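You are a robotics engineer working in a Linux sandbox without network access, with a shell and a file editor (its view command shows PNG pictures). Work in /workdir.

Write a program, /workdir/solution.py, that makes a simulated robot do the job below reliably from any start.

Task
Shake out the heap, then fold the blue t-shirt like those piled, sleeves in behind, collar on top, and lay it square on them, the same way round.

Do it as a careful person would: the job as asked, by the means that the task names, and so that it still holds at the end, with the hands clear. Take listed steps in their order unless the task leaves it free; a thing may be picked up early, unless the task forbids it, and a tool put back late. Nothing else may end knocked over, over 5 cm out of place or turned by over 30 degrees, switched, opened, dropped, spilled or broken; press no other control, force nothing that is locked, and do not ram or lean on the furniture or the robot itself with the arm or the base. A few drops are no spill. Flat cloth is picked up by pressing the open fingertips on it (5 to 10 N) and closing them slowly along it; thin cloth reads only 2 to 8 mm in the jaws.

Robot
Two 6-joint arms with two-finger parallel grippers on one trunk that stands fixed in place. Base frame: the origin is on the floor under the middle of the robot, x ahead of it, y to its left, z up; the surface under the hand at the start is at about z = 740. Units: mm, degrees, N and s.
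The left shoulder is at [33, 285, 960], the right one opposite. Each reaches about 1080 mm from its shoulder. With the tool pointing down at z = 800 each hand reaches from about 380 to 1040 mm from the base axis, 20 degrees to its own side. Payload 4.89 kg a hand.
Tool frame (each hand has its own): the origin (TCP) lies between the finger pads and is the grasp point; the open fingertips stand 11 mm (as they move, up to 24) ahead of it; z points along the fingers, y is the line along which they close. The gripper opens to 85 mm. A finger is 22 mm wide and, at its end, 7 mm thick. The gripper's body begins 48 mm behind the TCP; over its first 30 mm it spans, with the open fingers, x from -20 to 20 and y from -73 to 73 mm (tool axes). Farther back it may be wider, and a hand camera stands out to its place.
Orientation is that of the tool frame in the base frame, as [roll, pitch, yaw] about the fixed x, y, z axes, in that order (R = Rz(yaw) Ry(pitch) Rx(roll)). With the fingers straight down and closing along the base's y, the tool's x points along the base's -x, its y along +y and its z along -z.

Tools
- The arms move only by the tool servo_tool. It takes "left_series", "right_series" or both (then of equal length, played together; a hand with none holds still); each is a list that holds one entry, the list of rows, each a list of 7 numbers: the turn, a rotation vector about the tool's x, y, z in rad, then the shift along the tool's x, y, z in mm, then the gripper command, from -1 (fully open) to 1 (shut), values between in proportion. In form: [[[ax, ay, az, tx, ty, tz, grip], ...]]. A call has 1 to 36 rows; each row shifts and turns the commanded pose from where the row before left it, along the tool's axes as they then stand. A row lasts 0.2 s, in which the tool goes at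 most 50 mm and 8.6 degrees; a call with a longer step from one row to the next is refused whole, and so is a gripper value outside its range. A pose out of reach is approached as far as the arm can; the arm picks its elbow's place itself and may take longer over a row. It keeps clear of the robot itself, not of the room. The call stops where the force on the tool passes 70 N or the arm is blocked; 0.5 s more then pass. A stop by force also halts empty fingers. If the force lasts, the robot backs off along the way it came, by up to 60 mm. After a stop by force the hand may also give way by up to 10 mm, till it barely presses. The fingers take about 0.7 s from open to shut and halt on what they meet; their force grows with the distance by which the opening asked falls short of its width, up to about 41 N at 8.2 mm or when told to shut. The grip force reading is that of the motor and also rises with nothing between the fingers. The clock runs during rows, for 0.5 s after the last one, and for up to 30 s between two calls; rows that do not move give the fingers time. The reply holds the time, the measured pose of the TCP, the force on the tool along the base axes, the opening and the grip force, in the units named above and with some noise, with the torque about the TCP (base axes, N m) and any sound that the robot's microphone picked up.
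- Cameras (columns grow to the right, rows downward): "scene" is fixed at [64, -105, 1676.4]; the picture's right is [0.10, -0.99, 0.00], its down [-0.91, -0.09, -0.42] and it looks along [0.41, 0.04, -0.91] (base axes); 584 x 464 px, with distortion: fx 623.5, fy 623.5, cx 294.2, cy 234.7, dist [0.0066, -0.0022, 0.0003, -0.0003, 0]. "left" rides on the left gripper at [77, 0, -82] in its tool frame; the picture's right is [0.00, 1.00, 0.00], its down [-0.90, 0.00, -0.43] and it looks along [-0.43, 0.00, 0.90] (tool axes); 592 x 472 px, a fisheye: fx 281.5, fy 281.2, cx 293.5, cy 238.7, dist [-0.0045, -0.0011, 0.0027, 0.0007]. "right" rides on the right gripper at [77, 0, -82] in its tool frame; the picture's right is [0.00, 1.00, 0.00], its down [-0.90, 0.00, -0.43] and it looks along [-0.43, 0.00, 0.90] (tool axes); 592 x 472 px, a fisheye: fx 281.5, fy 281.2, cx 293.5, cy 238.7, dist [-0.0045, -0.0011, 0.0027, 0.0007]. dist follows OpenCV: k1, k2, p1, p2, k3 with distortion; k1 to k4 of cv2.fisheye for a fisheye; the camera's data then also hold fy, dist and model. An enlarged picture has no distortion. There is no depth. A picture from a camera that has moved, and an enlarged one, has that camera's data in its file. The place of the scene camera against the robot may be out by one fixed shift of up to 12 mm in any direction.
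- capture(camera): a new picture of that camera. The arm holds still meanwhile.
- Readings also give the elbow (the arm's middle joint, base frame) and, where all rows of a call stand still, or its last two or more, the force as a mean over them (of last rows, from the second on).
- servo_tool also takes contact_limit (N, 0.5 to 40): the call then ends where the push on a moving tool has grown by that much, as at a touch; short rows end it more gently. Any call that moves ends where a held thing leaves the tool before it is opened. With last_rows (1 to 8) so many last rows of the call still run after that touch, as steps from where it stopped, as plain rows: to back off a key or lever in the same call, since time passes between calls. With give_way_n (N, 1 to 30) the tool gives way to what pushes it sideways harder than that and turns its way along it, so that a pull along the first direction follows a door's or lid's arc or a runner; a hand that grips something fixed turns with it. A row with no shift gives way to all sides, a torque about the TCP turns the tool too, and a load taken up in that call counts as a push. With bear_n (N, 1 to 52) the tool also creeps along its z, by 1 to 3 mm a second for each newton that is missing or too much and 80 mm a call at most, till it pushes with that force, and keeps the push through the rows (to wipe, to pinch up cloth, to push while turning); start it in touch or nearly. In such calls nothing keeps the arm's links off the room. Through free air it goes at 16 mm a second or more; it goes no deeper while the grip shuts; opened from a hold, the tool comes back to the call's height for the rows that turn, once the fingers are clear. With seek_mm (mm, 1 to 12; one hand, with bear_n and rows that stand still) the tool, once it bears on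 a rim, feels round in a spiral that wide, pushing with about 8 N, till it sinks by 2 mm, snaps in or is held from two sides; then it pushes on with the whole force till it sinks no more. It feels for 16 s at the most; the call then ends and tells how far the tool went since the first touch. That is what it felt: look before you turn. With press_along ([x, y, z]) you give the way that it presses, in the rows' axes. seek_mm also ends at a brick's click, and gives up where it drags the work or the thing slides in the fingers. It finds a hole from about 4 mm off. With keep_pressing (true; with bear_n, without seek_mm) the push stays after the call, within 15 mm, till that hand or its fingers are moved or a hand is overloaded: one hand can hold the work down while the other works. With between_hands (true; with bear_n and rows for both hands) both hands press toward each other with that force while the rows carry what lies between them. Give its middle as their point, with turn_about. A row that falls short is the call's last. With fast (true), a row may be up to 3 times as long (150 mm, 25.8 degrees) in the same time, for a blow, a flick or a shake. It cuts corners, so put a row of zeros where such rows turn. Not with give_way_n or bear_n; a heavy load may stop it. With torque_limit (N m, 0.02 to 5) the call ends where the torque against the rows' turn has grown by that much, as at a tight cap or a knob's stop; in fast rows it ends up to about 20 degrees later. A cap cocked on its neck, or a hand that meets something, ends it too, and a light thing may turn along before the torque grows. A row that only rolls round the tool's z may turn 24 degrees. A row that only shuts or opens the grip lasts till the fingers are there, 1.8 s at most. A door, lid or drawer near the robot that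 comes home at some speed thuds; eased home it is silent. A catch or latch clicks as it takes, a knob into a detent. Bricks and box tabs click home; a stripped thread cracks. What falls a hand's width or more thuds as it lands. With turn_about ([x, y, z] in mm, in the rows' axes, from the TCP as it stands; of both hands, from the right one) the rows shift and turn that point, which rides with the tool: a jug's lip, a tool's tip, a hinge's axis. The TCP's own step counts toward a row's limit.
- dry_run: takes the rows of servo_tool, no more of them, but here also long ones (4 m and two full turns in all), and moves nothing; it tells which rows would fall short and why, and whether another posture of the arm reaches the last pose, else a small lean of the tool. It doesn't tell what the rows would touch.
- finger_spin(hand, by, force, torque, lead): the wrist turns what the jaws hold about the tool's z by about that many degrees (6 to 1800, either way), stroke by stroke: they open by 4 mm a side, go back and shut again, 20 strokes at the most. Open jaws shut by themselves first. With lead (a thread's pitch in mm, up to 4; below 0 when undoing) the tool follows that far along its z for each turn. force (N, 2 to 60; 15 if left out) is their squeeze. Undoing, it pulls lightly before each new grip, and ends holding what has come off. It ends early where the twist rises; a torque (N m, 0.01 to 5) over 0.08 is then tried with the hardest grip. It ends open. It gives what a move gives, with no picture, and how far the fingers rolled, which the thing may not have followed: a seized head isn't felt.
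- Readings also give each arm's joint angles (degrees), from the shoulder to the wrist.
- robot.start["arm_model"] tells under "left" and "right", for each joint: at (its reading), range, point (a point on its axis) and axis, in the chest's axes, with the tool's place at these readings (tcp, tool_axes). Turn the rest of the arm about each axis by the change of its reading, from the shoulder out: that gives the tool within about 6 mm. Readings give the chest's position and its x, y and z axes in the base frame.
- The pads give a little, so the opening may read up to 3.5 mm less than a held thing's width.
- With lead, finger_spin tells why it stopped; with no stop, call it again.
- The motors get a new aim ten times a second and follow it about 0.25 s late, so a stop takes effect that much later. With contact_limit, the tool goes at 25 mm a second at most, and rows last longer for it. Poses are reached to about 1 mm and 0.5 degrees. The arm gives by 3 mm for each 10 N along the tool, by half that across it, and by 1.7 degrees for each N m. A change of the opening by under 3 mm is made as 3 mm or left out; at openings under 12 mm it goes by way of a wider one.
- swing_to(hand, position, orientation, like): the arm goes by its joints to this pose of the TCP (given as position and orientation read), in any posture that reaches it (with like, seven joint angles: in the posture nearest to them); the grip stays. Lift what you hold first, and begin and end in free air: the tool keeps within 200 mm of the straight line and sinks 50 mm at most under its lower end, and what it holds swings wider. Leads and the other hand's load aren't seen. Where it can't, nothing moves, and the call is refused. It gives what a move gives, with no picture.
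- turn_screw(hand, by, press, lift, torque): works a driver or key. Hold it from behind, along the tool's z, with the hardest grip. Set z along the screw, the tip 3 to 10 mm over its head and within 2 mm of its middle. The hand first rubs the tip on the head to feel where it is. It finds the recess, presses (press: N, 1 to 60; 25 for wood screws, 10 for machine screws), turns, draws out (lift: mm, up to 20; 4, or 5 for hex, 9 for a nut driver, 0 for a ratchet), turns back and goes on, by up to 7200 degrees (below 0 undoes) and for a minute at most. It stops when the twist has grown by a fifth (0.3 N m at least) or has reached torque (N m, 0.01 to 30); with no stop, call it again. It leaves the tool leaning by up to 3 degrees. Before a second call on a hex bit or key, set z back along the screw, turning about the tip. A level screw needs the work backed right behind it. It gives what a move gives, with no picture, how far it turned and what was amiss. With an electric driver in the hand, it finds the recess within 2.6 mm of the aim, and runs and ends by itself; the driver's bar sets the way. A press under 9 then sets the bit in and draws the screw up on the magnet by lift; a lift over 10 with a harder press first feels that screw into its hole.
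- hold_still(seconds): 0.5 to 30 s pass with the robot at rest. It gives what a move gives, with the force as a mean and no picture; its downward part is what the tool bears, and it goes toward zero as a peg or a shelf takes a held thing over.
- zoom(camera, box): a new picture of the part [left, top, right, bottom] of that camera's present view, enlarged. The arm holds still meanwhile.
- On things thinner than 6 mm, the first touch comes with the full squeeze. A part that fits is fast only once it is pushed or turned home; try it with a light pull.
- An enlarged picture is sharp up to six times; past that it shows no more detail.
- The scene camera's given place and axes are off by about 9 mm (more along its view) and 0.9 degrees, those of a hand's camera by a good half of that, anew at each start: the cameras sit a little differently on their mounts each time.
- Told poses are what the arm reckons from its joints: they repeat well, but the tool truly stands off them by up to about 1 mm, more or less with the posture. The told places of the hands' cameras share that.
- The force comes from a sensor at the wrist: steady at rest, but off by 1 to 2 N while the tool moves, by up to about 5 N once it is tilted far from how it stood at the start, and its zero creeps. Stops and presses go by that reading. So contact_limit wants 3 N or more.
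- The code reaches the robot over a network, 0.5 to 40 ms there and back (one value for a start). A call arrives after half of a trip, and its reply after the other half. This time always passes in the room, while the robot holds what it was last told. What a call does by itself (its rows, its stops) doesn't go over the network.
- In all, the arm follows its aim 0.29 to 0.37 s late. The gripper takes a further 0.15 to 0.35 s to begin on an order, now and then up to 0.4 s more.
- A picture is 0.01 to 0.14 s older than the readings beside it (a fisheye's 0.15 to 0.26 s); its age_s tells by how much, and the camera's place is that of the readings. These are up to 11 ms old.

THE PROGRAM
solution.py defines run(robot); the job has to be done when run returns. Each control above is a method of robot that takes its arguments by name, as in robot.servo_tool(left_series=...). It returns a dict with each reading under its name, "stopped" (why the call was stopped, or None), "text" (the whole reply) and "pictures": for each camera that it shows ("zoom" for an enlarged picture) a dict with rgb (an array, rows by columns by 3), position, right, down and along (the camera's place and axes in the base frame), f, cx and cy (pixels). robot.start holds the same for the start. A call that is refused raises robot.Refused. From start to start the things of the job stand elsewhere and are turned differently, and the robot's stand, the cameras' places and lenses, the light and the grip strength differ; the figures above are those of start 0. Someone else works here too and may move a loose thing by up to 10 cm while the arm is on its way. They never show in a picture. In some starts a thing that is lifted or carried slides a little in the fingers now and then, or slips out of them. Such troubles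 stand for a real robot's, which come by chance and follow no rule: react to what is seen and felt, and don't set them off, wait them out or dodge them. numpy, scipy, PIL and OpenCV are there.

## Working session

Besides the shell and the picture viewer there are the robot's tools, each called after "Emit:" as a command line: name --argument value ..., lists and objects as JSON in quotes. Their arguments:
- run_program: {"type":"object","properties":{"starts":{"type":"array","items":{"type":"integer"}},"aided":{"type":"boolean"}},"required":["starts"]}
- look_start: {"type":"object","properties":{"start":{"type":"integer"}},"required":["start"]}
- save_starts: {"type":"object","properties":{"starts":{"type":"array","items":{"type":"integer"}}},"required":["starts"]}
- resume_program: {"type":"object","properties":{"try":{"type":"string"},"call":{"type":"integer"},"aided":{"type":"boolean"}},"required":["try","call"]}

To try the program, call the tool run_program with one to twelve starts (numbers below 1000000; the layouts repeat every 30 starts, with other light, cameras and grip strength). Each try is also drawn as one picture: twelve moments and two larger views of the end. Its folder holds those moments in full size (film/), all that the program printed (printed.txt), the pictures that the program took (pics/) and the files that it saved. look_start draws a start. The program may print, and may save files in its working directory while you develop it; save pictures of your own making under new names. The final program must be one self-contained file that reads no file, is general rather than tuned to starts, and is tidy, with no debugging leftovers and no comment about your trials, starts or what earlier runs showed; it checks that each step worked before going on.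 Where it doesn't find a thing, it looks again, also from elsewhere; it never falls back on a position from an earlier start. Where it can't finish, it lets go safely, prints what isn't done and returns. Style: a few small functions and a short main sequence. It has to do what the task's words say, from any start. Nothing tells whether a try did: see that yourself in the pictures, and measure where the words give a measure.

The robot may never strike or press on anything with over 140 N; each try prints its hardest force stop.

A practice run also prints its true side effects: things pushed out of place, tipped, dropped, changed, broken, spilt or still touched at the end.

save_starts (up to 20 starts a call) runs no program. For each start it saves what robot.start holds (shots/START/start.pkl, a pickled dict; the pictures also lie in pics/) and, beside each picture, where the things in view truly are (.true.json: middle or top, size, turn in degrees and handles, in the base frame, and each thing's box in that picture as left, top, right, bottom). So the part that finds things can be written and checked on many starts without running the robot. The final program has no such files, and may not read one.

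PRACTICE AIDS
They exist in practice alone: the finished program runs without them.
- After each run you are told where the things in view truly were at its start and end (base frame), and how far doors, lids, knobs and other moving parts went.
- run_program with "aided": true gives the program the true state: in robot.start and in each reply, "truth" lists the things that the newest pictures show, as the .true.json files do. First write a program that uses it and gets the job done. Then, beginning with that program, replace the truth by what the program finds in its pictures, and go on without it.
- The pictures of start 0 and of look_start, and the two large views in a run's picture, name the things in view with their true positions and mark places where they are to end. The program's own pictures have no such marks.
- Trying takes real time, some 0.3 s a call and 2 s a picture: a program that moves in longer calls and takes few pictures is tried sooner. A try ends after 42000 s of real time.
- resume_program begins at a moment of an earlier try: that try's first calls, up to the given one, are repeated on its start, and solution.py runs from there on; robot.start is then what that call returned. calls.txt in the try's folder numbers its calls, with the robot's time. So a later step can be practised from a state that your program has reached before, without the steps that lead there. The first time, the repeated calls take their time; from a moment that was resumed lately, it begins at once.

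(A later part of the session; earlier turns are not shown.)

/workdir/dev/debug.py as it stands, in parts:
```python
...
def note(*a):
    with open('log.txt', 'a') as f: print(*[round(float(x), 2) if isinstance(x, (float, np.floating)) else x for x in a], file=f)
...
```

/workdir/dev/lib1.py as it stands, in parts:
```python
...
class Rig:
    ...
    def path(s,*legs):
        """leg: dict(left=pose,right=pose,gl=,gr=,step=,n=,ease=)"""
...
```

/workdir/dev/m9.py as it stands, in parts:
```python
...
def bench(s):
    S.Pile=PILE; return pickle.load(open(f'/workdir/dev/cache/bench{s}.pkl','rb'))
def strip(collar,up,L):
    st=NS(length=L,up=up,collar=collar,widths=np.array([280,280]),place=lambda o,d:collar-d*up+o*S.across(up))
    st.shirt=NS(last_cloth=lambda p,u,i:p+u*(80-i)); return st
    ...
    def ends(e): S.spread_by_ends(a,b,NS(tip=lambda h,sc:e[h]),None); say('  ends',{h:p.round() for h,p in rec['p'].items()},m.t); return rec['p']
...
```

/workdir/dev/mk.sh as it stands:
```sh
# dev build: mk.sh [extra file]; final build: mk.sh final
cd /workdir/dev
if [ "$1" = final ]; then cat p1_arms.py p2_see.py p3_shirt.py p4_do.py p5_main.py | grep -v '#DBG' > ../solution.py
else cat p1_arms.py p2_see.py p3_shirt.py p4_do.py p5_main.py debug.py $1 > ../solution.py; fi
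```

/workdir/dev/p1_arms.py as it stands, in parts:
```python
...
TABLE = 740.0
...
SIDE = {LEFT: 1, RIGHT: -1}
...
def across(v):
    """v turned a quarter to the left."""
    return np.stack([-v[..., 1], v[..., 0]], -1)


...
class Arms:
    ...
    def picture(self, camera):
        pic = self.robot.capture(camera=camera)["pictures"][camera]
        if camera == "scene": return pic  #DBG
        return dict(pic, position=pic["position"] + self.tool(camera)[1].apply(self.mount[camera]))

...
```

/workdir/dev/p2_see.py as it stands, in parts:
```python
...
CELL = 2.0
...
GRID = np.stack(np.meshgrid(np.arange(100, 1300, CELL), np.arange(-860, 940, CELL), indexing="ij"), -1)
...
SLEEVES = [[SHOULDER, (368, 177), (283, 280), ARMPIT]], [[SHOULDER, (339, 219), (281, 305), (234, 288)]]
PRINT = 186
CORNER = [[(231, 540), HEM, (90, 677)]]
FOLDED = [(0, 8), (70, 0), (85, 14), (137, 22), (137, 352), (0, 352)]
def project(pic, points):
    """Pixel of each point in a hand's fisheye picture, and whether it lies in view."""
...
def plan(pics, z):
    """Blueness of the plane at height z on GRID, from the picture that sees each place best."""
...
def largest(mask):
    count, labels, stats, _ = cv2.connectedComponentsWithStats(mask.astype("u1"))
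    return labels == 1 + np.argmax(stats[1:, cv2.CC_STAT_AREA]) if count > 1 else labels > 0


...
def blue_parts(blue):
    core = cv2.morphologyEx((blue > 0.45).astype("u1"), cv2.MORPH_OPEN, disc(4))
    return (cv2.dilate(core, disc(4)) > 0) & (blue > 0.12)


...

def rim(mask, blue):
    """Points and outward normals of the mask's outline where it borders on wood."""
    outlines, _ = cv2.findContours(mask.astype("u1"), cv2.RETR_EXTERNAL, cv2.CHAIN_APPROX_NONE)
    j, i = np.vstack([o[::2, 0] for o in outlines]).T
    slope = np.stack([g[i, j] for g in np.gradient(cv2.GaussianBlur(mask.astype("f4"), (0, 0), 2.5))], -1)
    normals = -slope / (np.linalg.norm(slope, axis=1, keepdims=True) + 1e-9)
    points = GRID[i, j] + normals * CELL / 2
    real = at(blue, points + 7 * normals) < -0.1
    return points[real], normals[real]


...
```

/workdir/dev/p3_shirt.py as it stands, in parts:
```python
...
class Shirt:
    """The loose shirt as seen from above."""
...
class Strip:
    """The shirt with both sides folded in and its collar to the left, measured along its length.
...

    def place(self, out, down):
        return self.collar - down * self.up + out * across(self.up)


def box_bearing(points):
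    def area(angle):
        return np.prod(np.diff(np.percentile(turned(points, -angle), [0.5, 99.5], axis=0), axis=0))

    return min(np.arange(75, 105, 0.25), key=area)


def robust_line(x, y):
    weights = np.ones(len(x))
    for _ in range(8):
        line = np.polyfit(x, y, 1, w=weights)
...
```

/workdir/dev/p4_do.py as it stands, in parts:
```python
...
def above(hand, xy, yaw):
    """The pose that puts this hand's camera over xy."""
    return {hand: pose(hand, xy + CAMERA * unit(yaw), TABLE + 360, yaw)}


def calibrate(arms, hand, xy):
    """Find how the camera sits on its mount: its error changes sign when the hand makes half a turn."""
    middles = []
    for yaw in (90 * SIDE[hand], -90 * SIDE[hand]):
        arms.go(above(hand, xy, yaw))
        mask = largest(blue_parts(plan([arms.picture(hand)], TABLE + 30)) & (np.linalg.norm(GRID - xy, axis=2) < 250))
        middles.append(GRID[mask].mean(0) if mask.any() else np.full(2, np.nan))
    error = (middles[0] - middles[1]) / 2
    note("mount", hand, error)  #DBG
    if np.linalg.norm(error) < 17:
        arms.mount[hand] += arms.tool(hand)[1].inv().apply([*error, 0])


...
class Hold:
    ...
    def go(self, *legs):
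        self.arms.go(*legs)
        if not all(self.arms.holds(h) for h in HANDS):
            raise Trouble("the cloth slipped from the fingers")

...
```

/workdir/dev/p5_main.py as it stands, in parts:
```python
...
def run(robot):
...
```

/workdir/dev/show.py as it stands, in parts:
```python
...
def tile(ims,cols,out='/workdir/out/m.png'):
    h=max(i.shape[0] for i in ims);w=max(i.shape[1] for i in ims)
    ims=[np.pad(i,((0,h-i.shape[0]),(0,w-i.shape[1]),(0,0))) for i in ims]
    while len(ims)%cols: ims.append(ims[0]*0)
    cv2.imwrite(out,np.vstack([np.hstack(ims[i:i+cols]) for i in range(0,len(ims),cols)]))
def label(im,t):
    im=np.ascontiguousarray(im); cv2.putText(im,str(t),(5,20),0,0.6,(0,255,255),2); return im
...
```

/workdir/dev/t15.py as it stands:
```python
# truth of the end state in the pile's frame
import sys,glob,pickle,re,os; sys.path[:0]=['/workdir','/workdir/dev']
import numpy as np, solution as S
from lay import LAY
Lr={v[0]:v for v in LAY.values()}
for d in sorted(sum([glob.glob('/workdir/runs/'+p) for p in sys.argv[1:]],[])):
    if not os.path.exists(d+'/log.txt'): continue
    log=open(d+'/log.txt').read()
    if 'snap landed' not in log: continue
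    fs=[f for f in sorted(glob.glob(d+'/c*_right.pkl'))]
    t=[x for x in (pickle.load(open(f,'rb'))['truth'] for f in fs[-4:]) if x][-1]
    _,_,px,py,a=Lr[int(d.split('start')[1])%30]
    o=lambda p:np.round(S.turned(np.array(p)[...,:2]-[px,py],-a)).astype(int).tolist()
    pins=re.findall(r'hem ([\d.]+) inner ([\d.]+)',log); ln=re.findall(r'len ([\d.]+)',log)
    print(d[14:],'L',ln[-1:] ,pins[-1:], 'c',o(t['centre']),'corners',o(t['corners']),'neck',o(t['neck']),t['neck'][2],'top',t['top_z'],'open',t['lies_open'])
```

View /workdir/out/m.png

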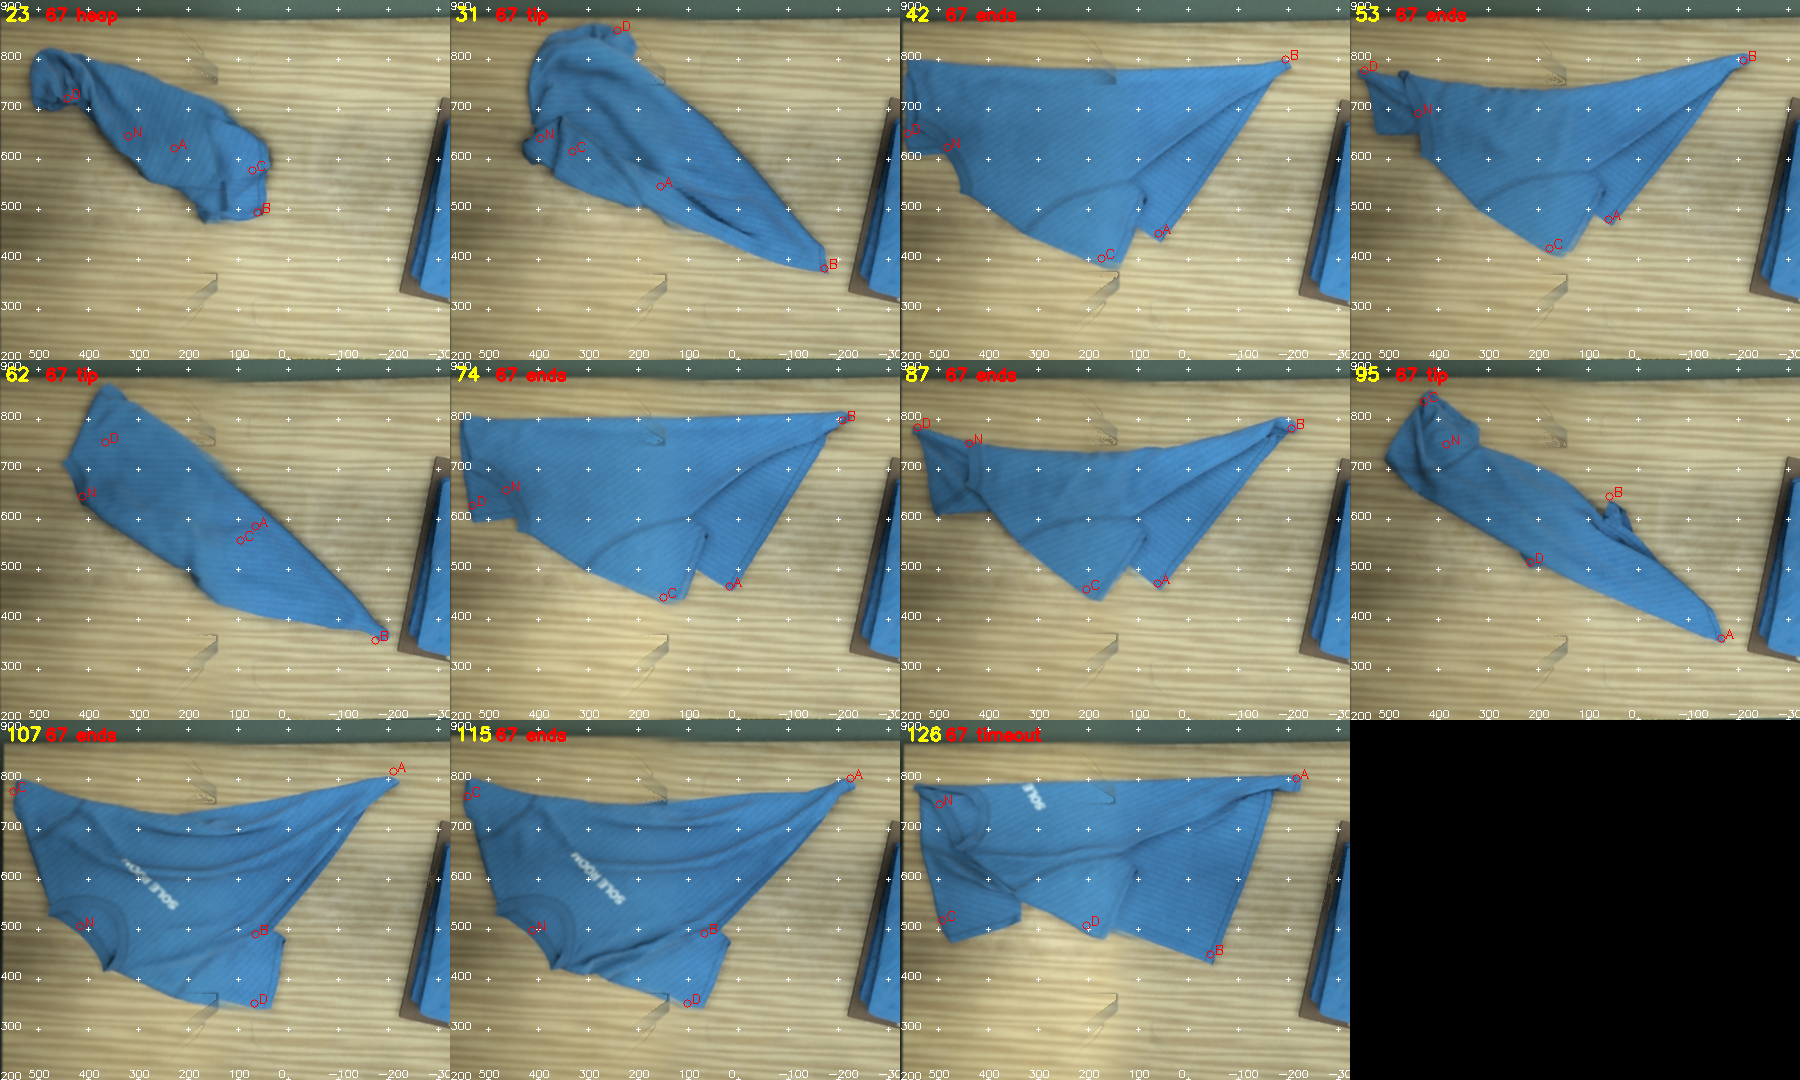

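```bash
cd /workdir; python dev/t20.py '031*' '030*'; python dev/t15.py '02[2-8]*' '03*'; cat dev/t13.py
```

```text
022_start42 L ['344.8'] [] c [-19, -5] corners [[-183, -133], [135, -155], [143, 146], [-186, 133]] neck [154, 2] 789.0 top 824.0 open 0.32
023_start42 L ['350.72'] [] c [-12, 1] corners [[-147, -134], [150, -124], [158, 129], [-131, 131]] neck [148, 6] 797.0 top 836.0 open 0.25
024_start42 L ['350.5'] [] c [17, 8] corners [[-140, -119], [177, -127], [195, 117], [-119, 149]] neck [183, 3] 802.0 top 828.0 open 0.26
026_start42 L ['357.84'] [] c [-15, 2] corners [[-167, -133], [152, -129], [157, 122], [-163, 138]] neck [156, 5] 794.0 top 826.0 open 0.27
027_start42 L ['375.94'] [] c [-9, 6] corners [[-166, -127], [158, -117], [171, 115], [-151, 135]] neck [126, -4] 808.0 top 828.0 open 0.25
028_start42 L ['376.71'] [] c [-22, -9] corners [[-193, 102], [-159, -164], [168, -106], [142, 128]] neck [143, -3] 789.0 top 823.0 open 0.27
030_start61 L ['369.1'] [('67.19', '83.19')] c [-16, -5] corners [[-161, 134], [-155, -139], [147, -124], [155, 131]] neck [156, -3] 789.0 top 836.0 open 0.27
030_start69 L ['370.24'] [('69.48', '85.48')] c [-19, -3] corners [[-178, 135], [-161, -151], [157, -126], [145, 136]] neck [159, 4] 789.0 top 826.0 open 0.28
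030_start74 L ['369.04'] [('67.09', '83.09')] c [-28, -6] corners [[-179, 130], [-173, -142], [135, -131], [129, 149]] neck [137, -30] 795.0 top 835.0 open 0.27
030_start86 L ['364.24'] [('57.48', '73.48')] c [-13, 2] corners [[-165, -129], [148, -124], [160, 133], [-143, 150]] neck [157, -14] 793.0 top 833.0 open 0.27
031_start114 L ['362.91'] [('54.83', '70.83')] c [-16, 3] corners [[-181, 117], [-146, -158], [176, -112], [148, 137]] neck [155, 23] 789.0 top 833.0 open 0.28
031_start118 L ['367.3'] [('63.6', '79.6')] c [-39, 25] corners [[-190, -77], [176, -114], [160, 129], [-256, 177]] neck [162, -6] 789.0 top 846.0 open 0.32
031_start62 L ['374.81'] [('78.63', '94.63')] c [-8, 4] corners [[-146, 145], [-168, -124], [161, -131], [138, 135]] neck [160, 1] 801.0 top 831.0 open 0.26
031_start70 L ['368.03'] [('65.06', '81.06')] c [-11, -10] corners [[-178, 121], [-154, -161], [175, -136], [161, 123]] neck [167, -29] 789.0 top 824.0 open 0.29
031_start80 L ['373.26'] [('75.52', '91.52')] c [-12, 1] corners [[-164, 137], [-168, -137], [149, -131], [158, 123]] neck [112, -7] 808.0 top 846.0 open 0.26
# decisions of the present code on old looks
import sys,os,time,re; sys.path[:0]=['/workdir','/workdir/dev']; os.chdir('/tmp/w')
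import solution as S, numpy as np, looks as L
S.note=lambda *a: a[0] in('crease','neat','strip') and print('      ',*[round(float(x),2) if isinstance(x,(float,np.floating)) else x for x in a])
def stub(name):
    def f(arms,bench,*a,**k):
        print('   ->',name,[ {h:np.round(p) for h,p in x.items()} if isinstance(x,dict) else (np.round(x,1) if isinstance(x,np.ndarray) else (x.middle(),len(x.points)*4) if isinstance(x,S.Shirt) else type(x).__name__) for x in a])
    return f
for n in 'shake_heap shake_by_tip spread_by_ends spread_by_side fold_far_side fold_in_half lay_on_pile take_off_pile'.split(): setattr(S,n,stub(n))
S.snap=lambda *a,**k:None
class A:
    def __init__(s,run,n): s.p={'left':L.pic(run,n)['pic'],'right':L.pic(run,n+1)['pic']}
    def picture(s,h): return s.p[h]
    def pictures(s): return list(s.p.values())
    def go(s,*a): pass
for run,n,last in L.looks(sys.argv[1]):
    log=open(f'/workdir/runs/{run}/log.txt').read()
    done=eval(re.search(rf'#{n+1} cap right.*\n=== look (\[.*?\])',log)[1]); fin=eval(re.search(r'finished (\[.*?\])',log)[1])
    print(run,n,done[-1:],'   old:',fin[len(done):][:1])
    if done[:1]!=['survey']: done=['survey']+done
    if done[-1]=='half': continue
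    try: print('   =',S.advance(A(run,n),L.bench(run),done))
    except S.Trouble as e: print('  TROUBLE',e)
```

View /workdir/out/m.png

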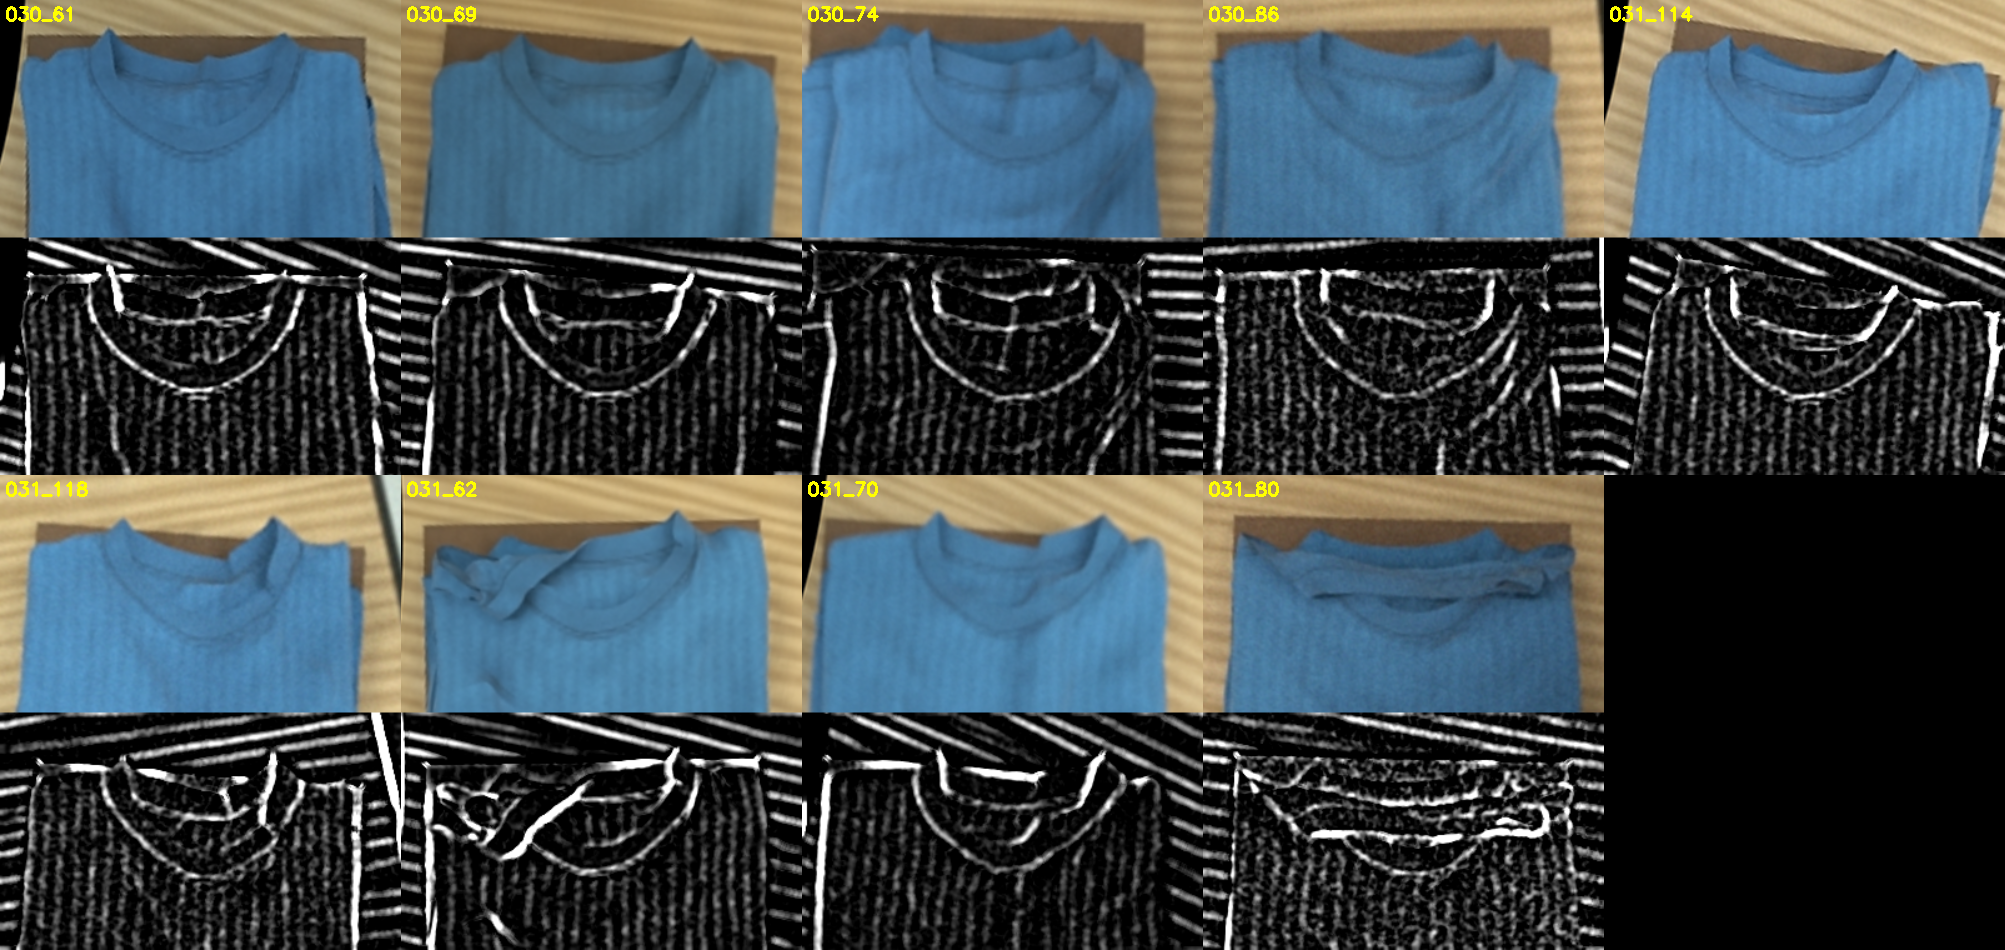

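```bash
cd /workdir/dev; python - <<'E'
import re
def sub(f,a,b):
    s=open(f).read(); assert s.count(a)==1,(f,a,s.count(a)); open(f,'w').write(s.replace(a,b))
sub('p2_see.py','''def rim(mask, blue):''','''def dark_lines(pic, points, z):
    """Seams and folds that run along the rows of a 1 mm grid: how much darker they are than the cloth beside them."""
    u, v, _ = project(pic, np.dstack([points, np.full(points.shape[:2], z)]))
    grey = np.log(np.asarray(pic["rgb"], np.float32).sum(2) + 9)
    shade = cv2.GaussianBlur(cv2.remap(grey, u.astype("f4"), v.astype("f4"), cv2.INTER_CUBIC), (0, 0), 2, sigmaY=0.7)
    return np.minimum(np.roll(shade, 4, 0), np.roll(shade, -4, 0)) - shade


def offset(first, second, xy):
    """The shift between two plans of the cloth round xy."""
    i, j = np.round((xy - GRID[0, 0]) / CELL).astype(int)
    a, b = (np.pad(p.clip(-0.2, 0.4), 130, constant_values=np.nan)[i:i + 261, j:j + 261] for p in (first, second))
    shifts = np.mgrid[-16:17, -16:17].reshape(2, -1).T
    misfit = [np.nanmean(np.abs(a - np.roll(b, shift, (0, 1)))[30:-30, 30:-30]) for shift in shifts]
    return shifts[np.argmin(misfit)] * CELL


def rim(mask, blue):''')
sub('p4_do.py','''    middles = []
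    for yaw in (90 * SIDE[hand], -90 * SIDE[hand]):
        arms.go(above(hand, xy, yaw))
        mask = largest(blue_parts(plan([arms.picture(hand)], TABLE + 30)) & (np.linalg.norm(GRID - xy, axis=2) < 250))
        middles.append(GRID[mask].mean(0) if mask.any() else np.full(2, np.nan))
    error = (middles[0] - middles[1]) / 2
    note("mount", hand, error)  #DBG
    if np.linalg.norm(error) < 17:
''','''    plans = []
    for yaw in (90 * SIDE[hand], -90 * SIDE[hand]):
        arms.go(above(hand, xy, yaw))
        plans.append(plan([arms.picture(hand)], TABLE + 30))
    error = offset(*plans, xy) / 2
    note("mount", hand, error)  #DBG
    if np.abs(error).max() < 16:
''')
sub('p3_shirt.py','''    def place(self, out, down):
        return self.collar - down * self.up + out * across(self.up)
''','''    def place(self, out, down):
        return self.collar - down * self.up + out * across(self.up)

    def hem(self, pic):
        """How far below the collar the hem lies at either side of the halved strip, found by its row of stitches."""
        down, out = np.mgrid[0:170, -120:121][..., None]
        dark = dark_lines(pic, self.place(out, down), TABLE + 14).clip(0, 0.03)[:, ::3]
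        columns, way = np.arange(dark.shape[1]), np.linspace(-1, 1, dark.shape[1])
        middle, tilt, sag = np.mgrid[48:125, -16:17:2, -14:15:2].reshape(3, -1, 1)
        rows = np.round(middle + tilt * way + sag * way ** 2).astype(int)
        score = np.mean(dark[rows, columns] + 0.4 * dark[rows - STITCHES, columns], 1) + middle[:, 0] / 30000
        self.dbg = dark, rows[np.argmax(score)], score.max()  #DBG
        return rows[np.argmax(score), [4, -5]] - STITCHES
''')
sub('p2_see.py','PRINT = 186\n','PRINT = 186         # from the collar down to the lettering\nSTITCHES = 14       # from the hem up to its stitches\n')
E
cat > t23.py <<'E'
import sys,glob,pickle,re,os,time; sys.path[:0]=['/workdir','/workdir/dev']
import numpy as np, solution as S, looks as L, cv2
from show import tile,label
ims=[]
for d in sorted(sum([glob.glob('/workdir/runs/'+p) for p in sys.argv[1:]],[])):
    if not os.path.exists(d+'/log.txt'): continue
    log=open(d+'/log.txt').read(); run=d.split('/')[-1]
    m=re.search(r'#(\d+) cap left\n(?:#.*\n)?strip.* len 3\d\d',log)
    if not m: continue
    p=L.pic(run,m[1])['pic']
    try: st=S.Strip(S.Shirt([p],L.bench(run),750),True)
    except Exception as e: print(run,e); continue
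    h=st.hem(p); dark,rows,sc=st.dbg
    print(run,round(st.length),round(2*st.length+6-677),h,round(sc,4))
    down,out=np.mgrid[0:150,-120:121][...,None]; r=S.dark_lines(p,st.place(out,down),754)
    im=cv2.cvtColor(np.clip(r*3000+60,0,255).astype('u1'),cv2.COLOR_GRAY2BGR); im=cv2.resize(im,None,fx=1.9,fy=1.9)
    for j,y in list(enumerate(rows))[::5]: cv2.circle(im,(int(j*3*1.9),int((y+.5)*1.9)),1,(0,0,255),-1)
    ims.append(label(im,run[:3]+'_'+run[9:]))
tile(ims,4)
E
cat > t24.py <<'E'
import sys,glob,pickle,re,os,time; sys.path[:0]=['/workdir','/workdir/dev']
import numpy as np, solution as S, looks as L, cv2
for d in sorted(sum([glob.glob('/workdir/runs/'+p) for p in sys.argv[1:]],[])):
    if not os.path.exists(d+'/log.txt'): continue
    log=open(d+'/log.txt').read(); run=d.split('/')[-1]
    for m in re.finditer(r'#(\d+) cap \w+\n#.*\n#(\d+) cap \w+\nmount (.*)',log):
        ps=[L.pic(run,n)['pic'] for n in m.groups()[:2]]; xy=np.mean([p['position'][:2] for p in ps],0); t=time.time()
        print(run,m[3],S.offset(*[S.plan([p],770) for p in ps],xy)/2,round(time.time()-t,1))
E
cd ..; sh dev/mk.sh; python dev/t24.py '025*' '03*'; python dev/t23.py '02[5-8]*' '03*'
```

```text
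030_start61 left [ 7.  -1.4] [ 7. -1.] 0.3
030_start69 left [5. 3.] [5. 3.] 0.3
030_start74 left [-0.8 -1.7] [-1. -1.] 0.4
030_start84 left [ 3.2 14.3] [ 1. -1.] 0.3
030_start86 left [ 3.  -2.1] [ 3. -2.] 0.3
030_start88 left [-1.5 -1.6] [-2. -2.] 0.3
031_start114 left [ 0.  13.5] [-2. -6.] 0.3
031_start118 left [-4.2  2.1] [-4.  2.] 0.3
031_start62 left [0.5 1.2] [1. 1.] 0.3
031_start67 left [10.6 -5.1] [11. -5.] 0.3
031_start70 left [5.2 8.8] [5. 9.] 0.3
031_start80 left [7.8 1.4] [8. 2.] 0.3
026_start42 358 44 [42 56] 0.0261
027_start42 374 76 [74 78] 0.0361
028_start42 374 78 [92 81] 0.0334
030_start61 370 68 [64 85] 0.0223
030_start69 370 68 [73 80] 0.0353
030_start74 368 65 [66 41] 0.0311
030_start86 364 57 [43 50] 0.0177
031_start114 363 55 [66 59] 0.0319
031_start118 367 64 [82 96] 0.0371
031_start62 374 77 [81 85] 0.0361
031_start70 369 67 [94 69] 0.0282
031_start80 374 77 [82 82] 0.0367
```

View /workdir/out/m.png

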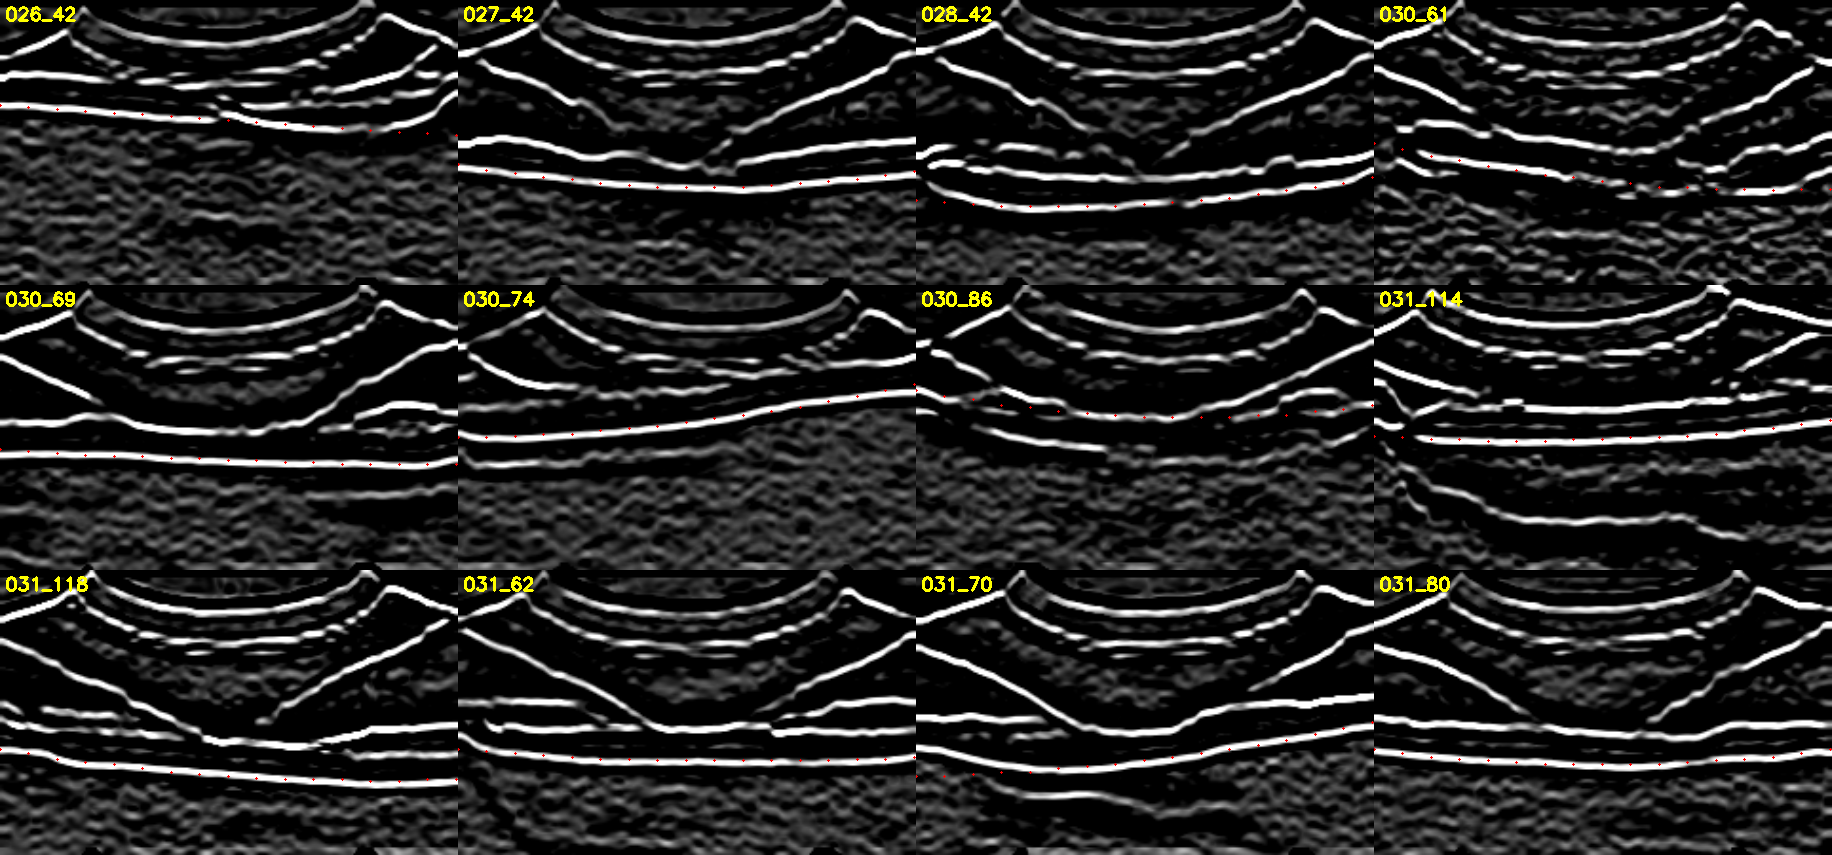

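```bash
cd /workdir/dev; python - <<'E'
s=open('p3_shirt.py').read()
a=s.index('        down, out = np.mgrid[0:170'); b=s.index('def box_bearing')
s=s[:a]+'''        down, out = np.mgrid[25:140, -108:109][..., None]
        dark = dark_lines(pic, self.place(out, down), TABLE + 14).clip(0, 0.03)[:, ::3]
        gain = dark[STITCHES:] + 0.5 * dark[:-STITCHES] + down[STITCHES:, 0] / 30000
        return 25 + np.array([line_end(gain.T[::-1]), line_end(gain.T)])


def line_end(gain):
    """Where the smooth line that gathers the most gain, step by step through this array, ends."""
    total = np.zeros(gain.shape[1])
    for step in gain:
        total = step + np.maximum(total, np.maximum(np.roll(total, 1), np.roll(total, -1)) - 0.006)
    return np.argmax(total)


'''+s[b:]
open('p3_shirt.py','w').write(s)
s=open('t23.py').read()
s=s.replace("; dark,rows,sc=st.dbg","").replace(",round(sc,4)","").replace("for j,y in list(enumerate(rows))[::5]: cv2.circle(im,(int(j*3*1.9),int((y+.5)*1.9)),1,","for j,y in zip((12,228),h+14): cv2.circle(im,(int(j*1.9),int((y+.5)*1.9)),4,")
open('t23.py','w').write(s)
E
cd ..; sh dev/mk.sh; python dev/t23.py '02[1-8]*' '03*'
```

```text
021_start31 349 28 [26 28]
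021_start33 360 49 [55 47]
021_start34 354 38 [50 42]
021_start42 351 30 [31 35]
021_start49 353 34 [39 34]
021_start56 350 28 [60 35]
022_start42 343 15 [30 25]
023_start42 350 29 [30 32]
024_start42 350 29 [32 34]
026_start42 358 44 [40 47]
027_start42 374 76 [74 79]
028_start42 374 78 [86 82]
030_start61 370 68 [69 83]
030_start69 370 68 [73 80]
030_start74 368 65 [65 42]
030_start86 364 57 [45 44]
031_start114 363 55 [65 60]
031_start118 367 64 [81 97]
031_start62 374 77 [81 85]
031_start70 369 67 [80 69]
031_start80 374 77 [82 81]
```

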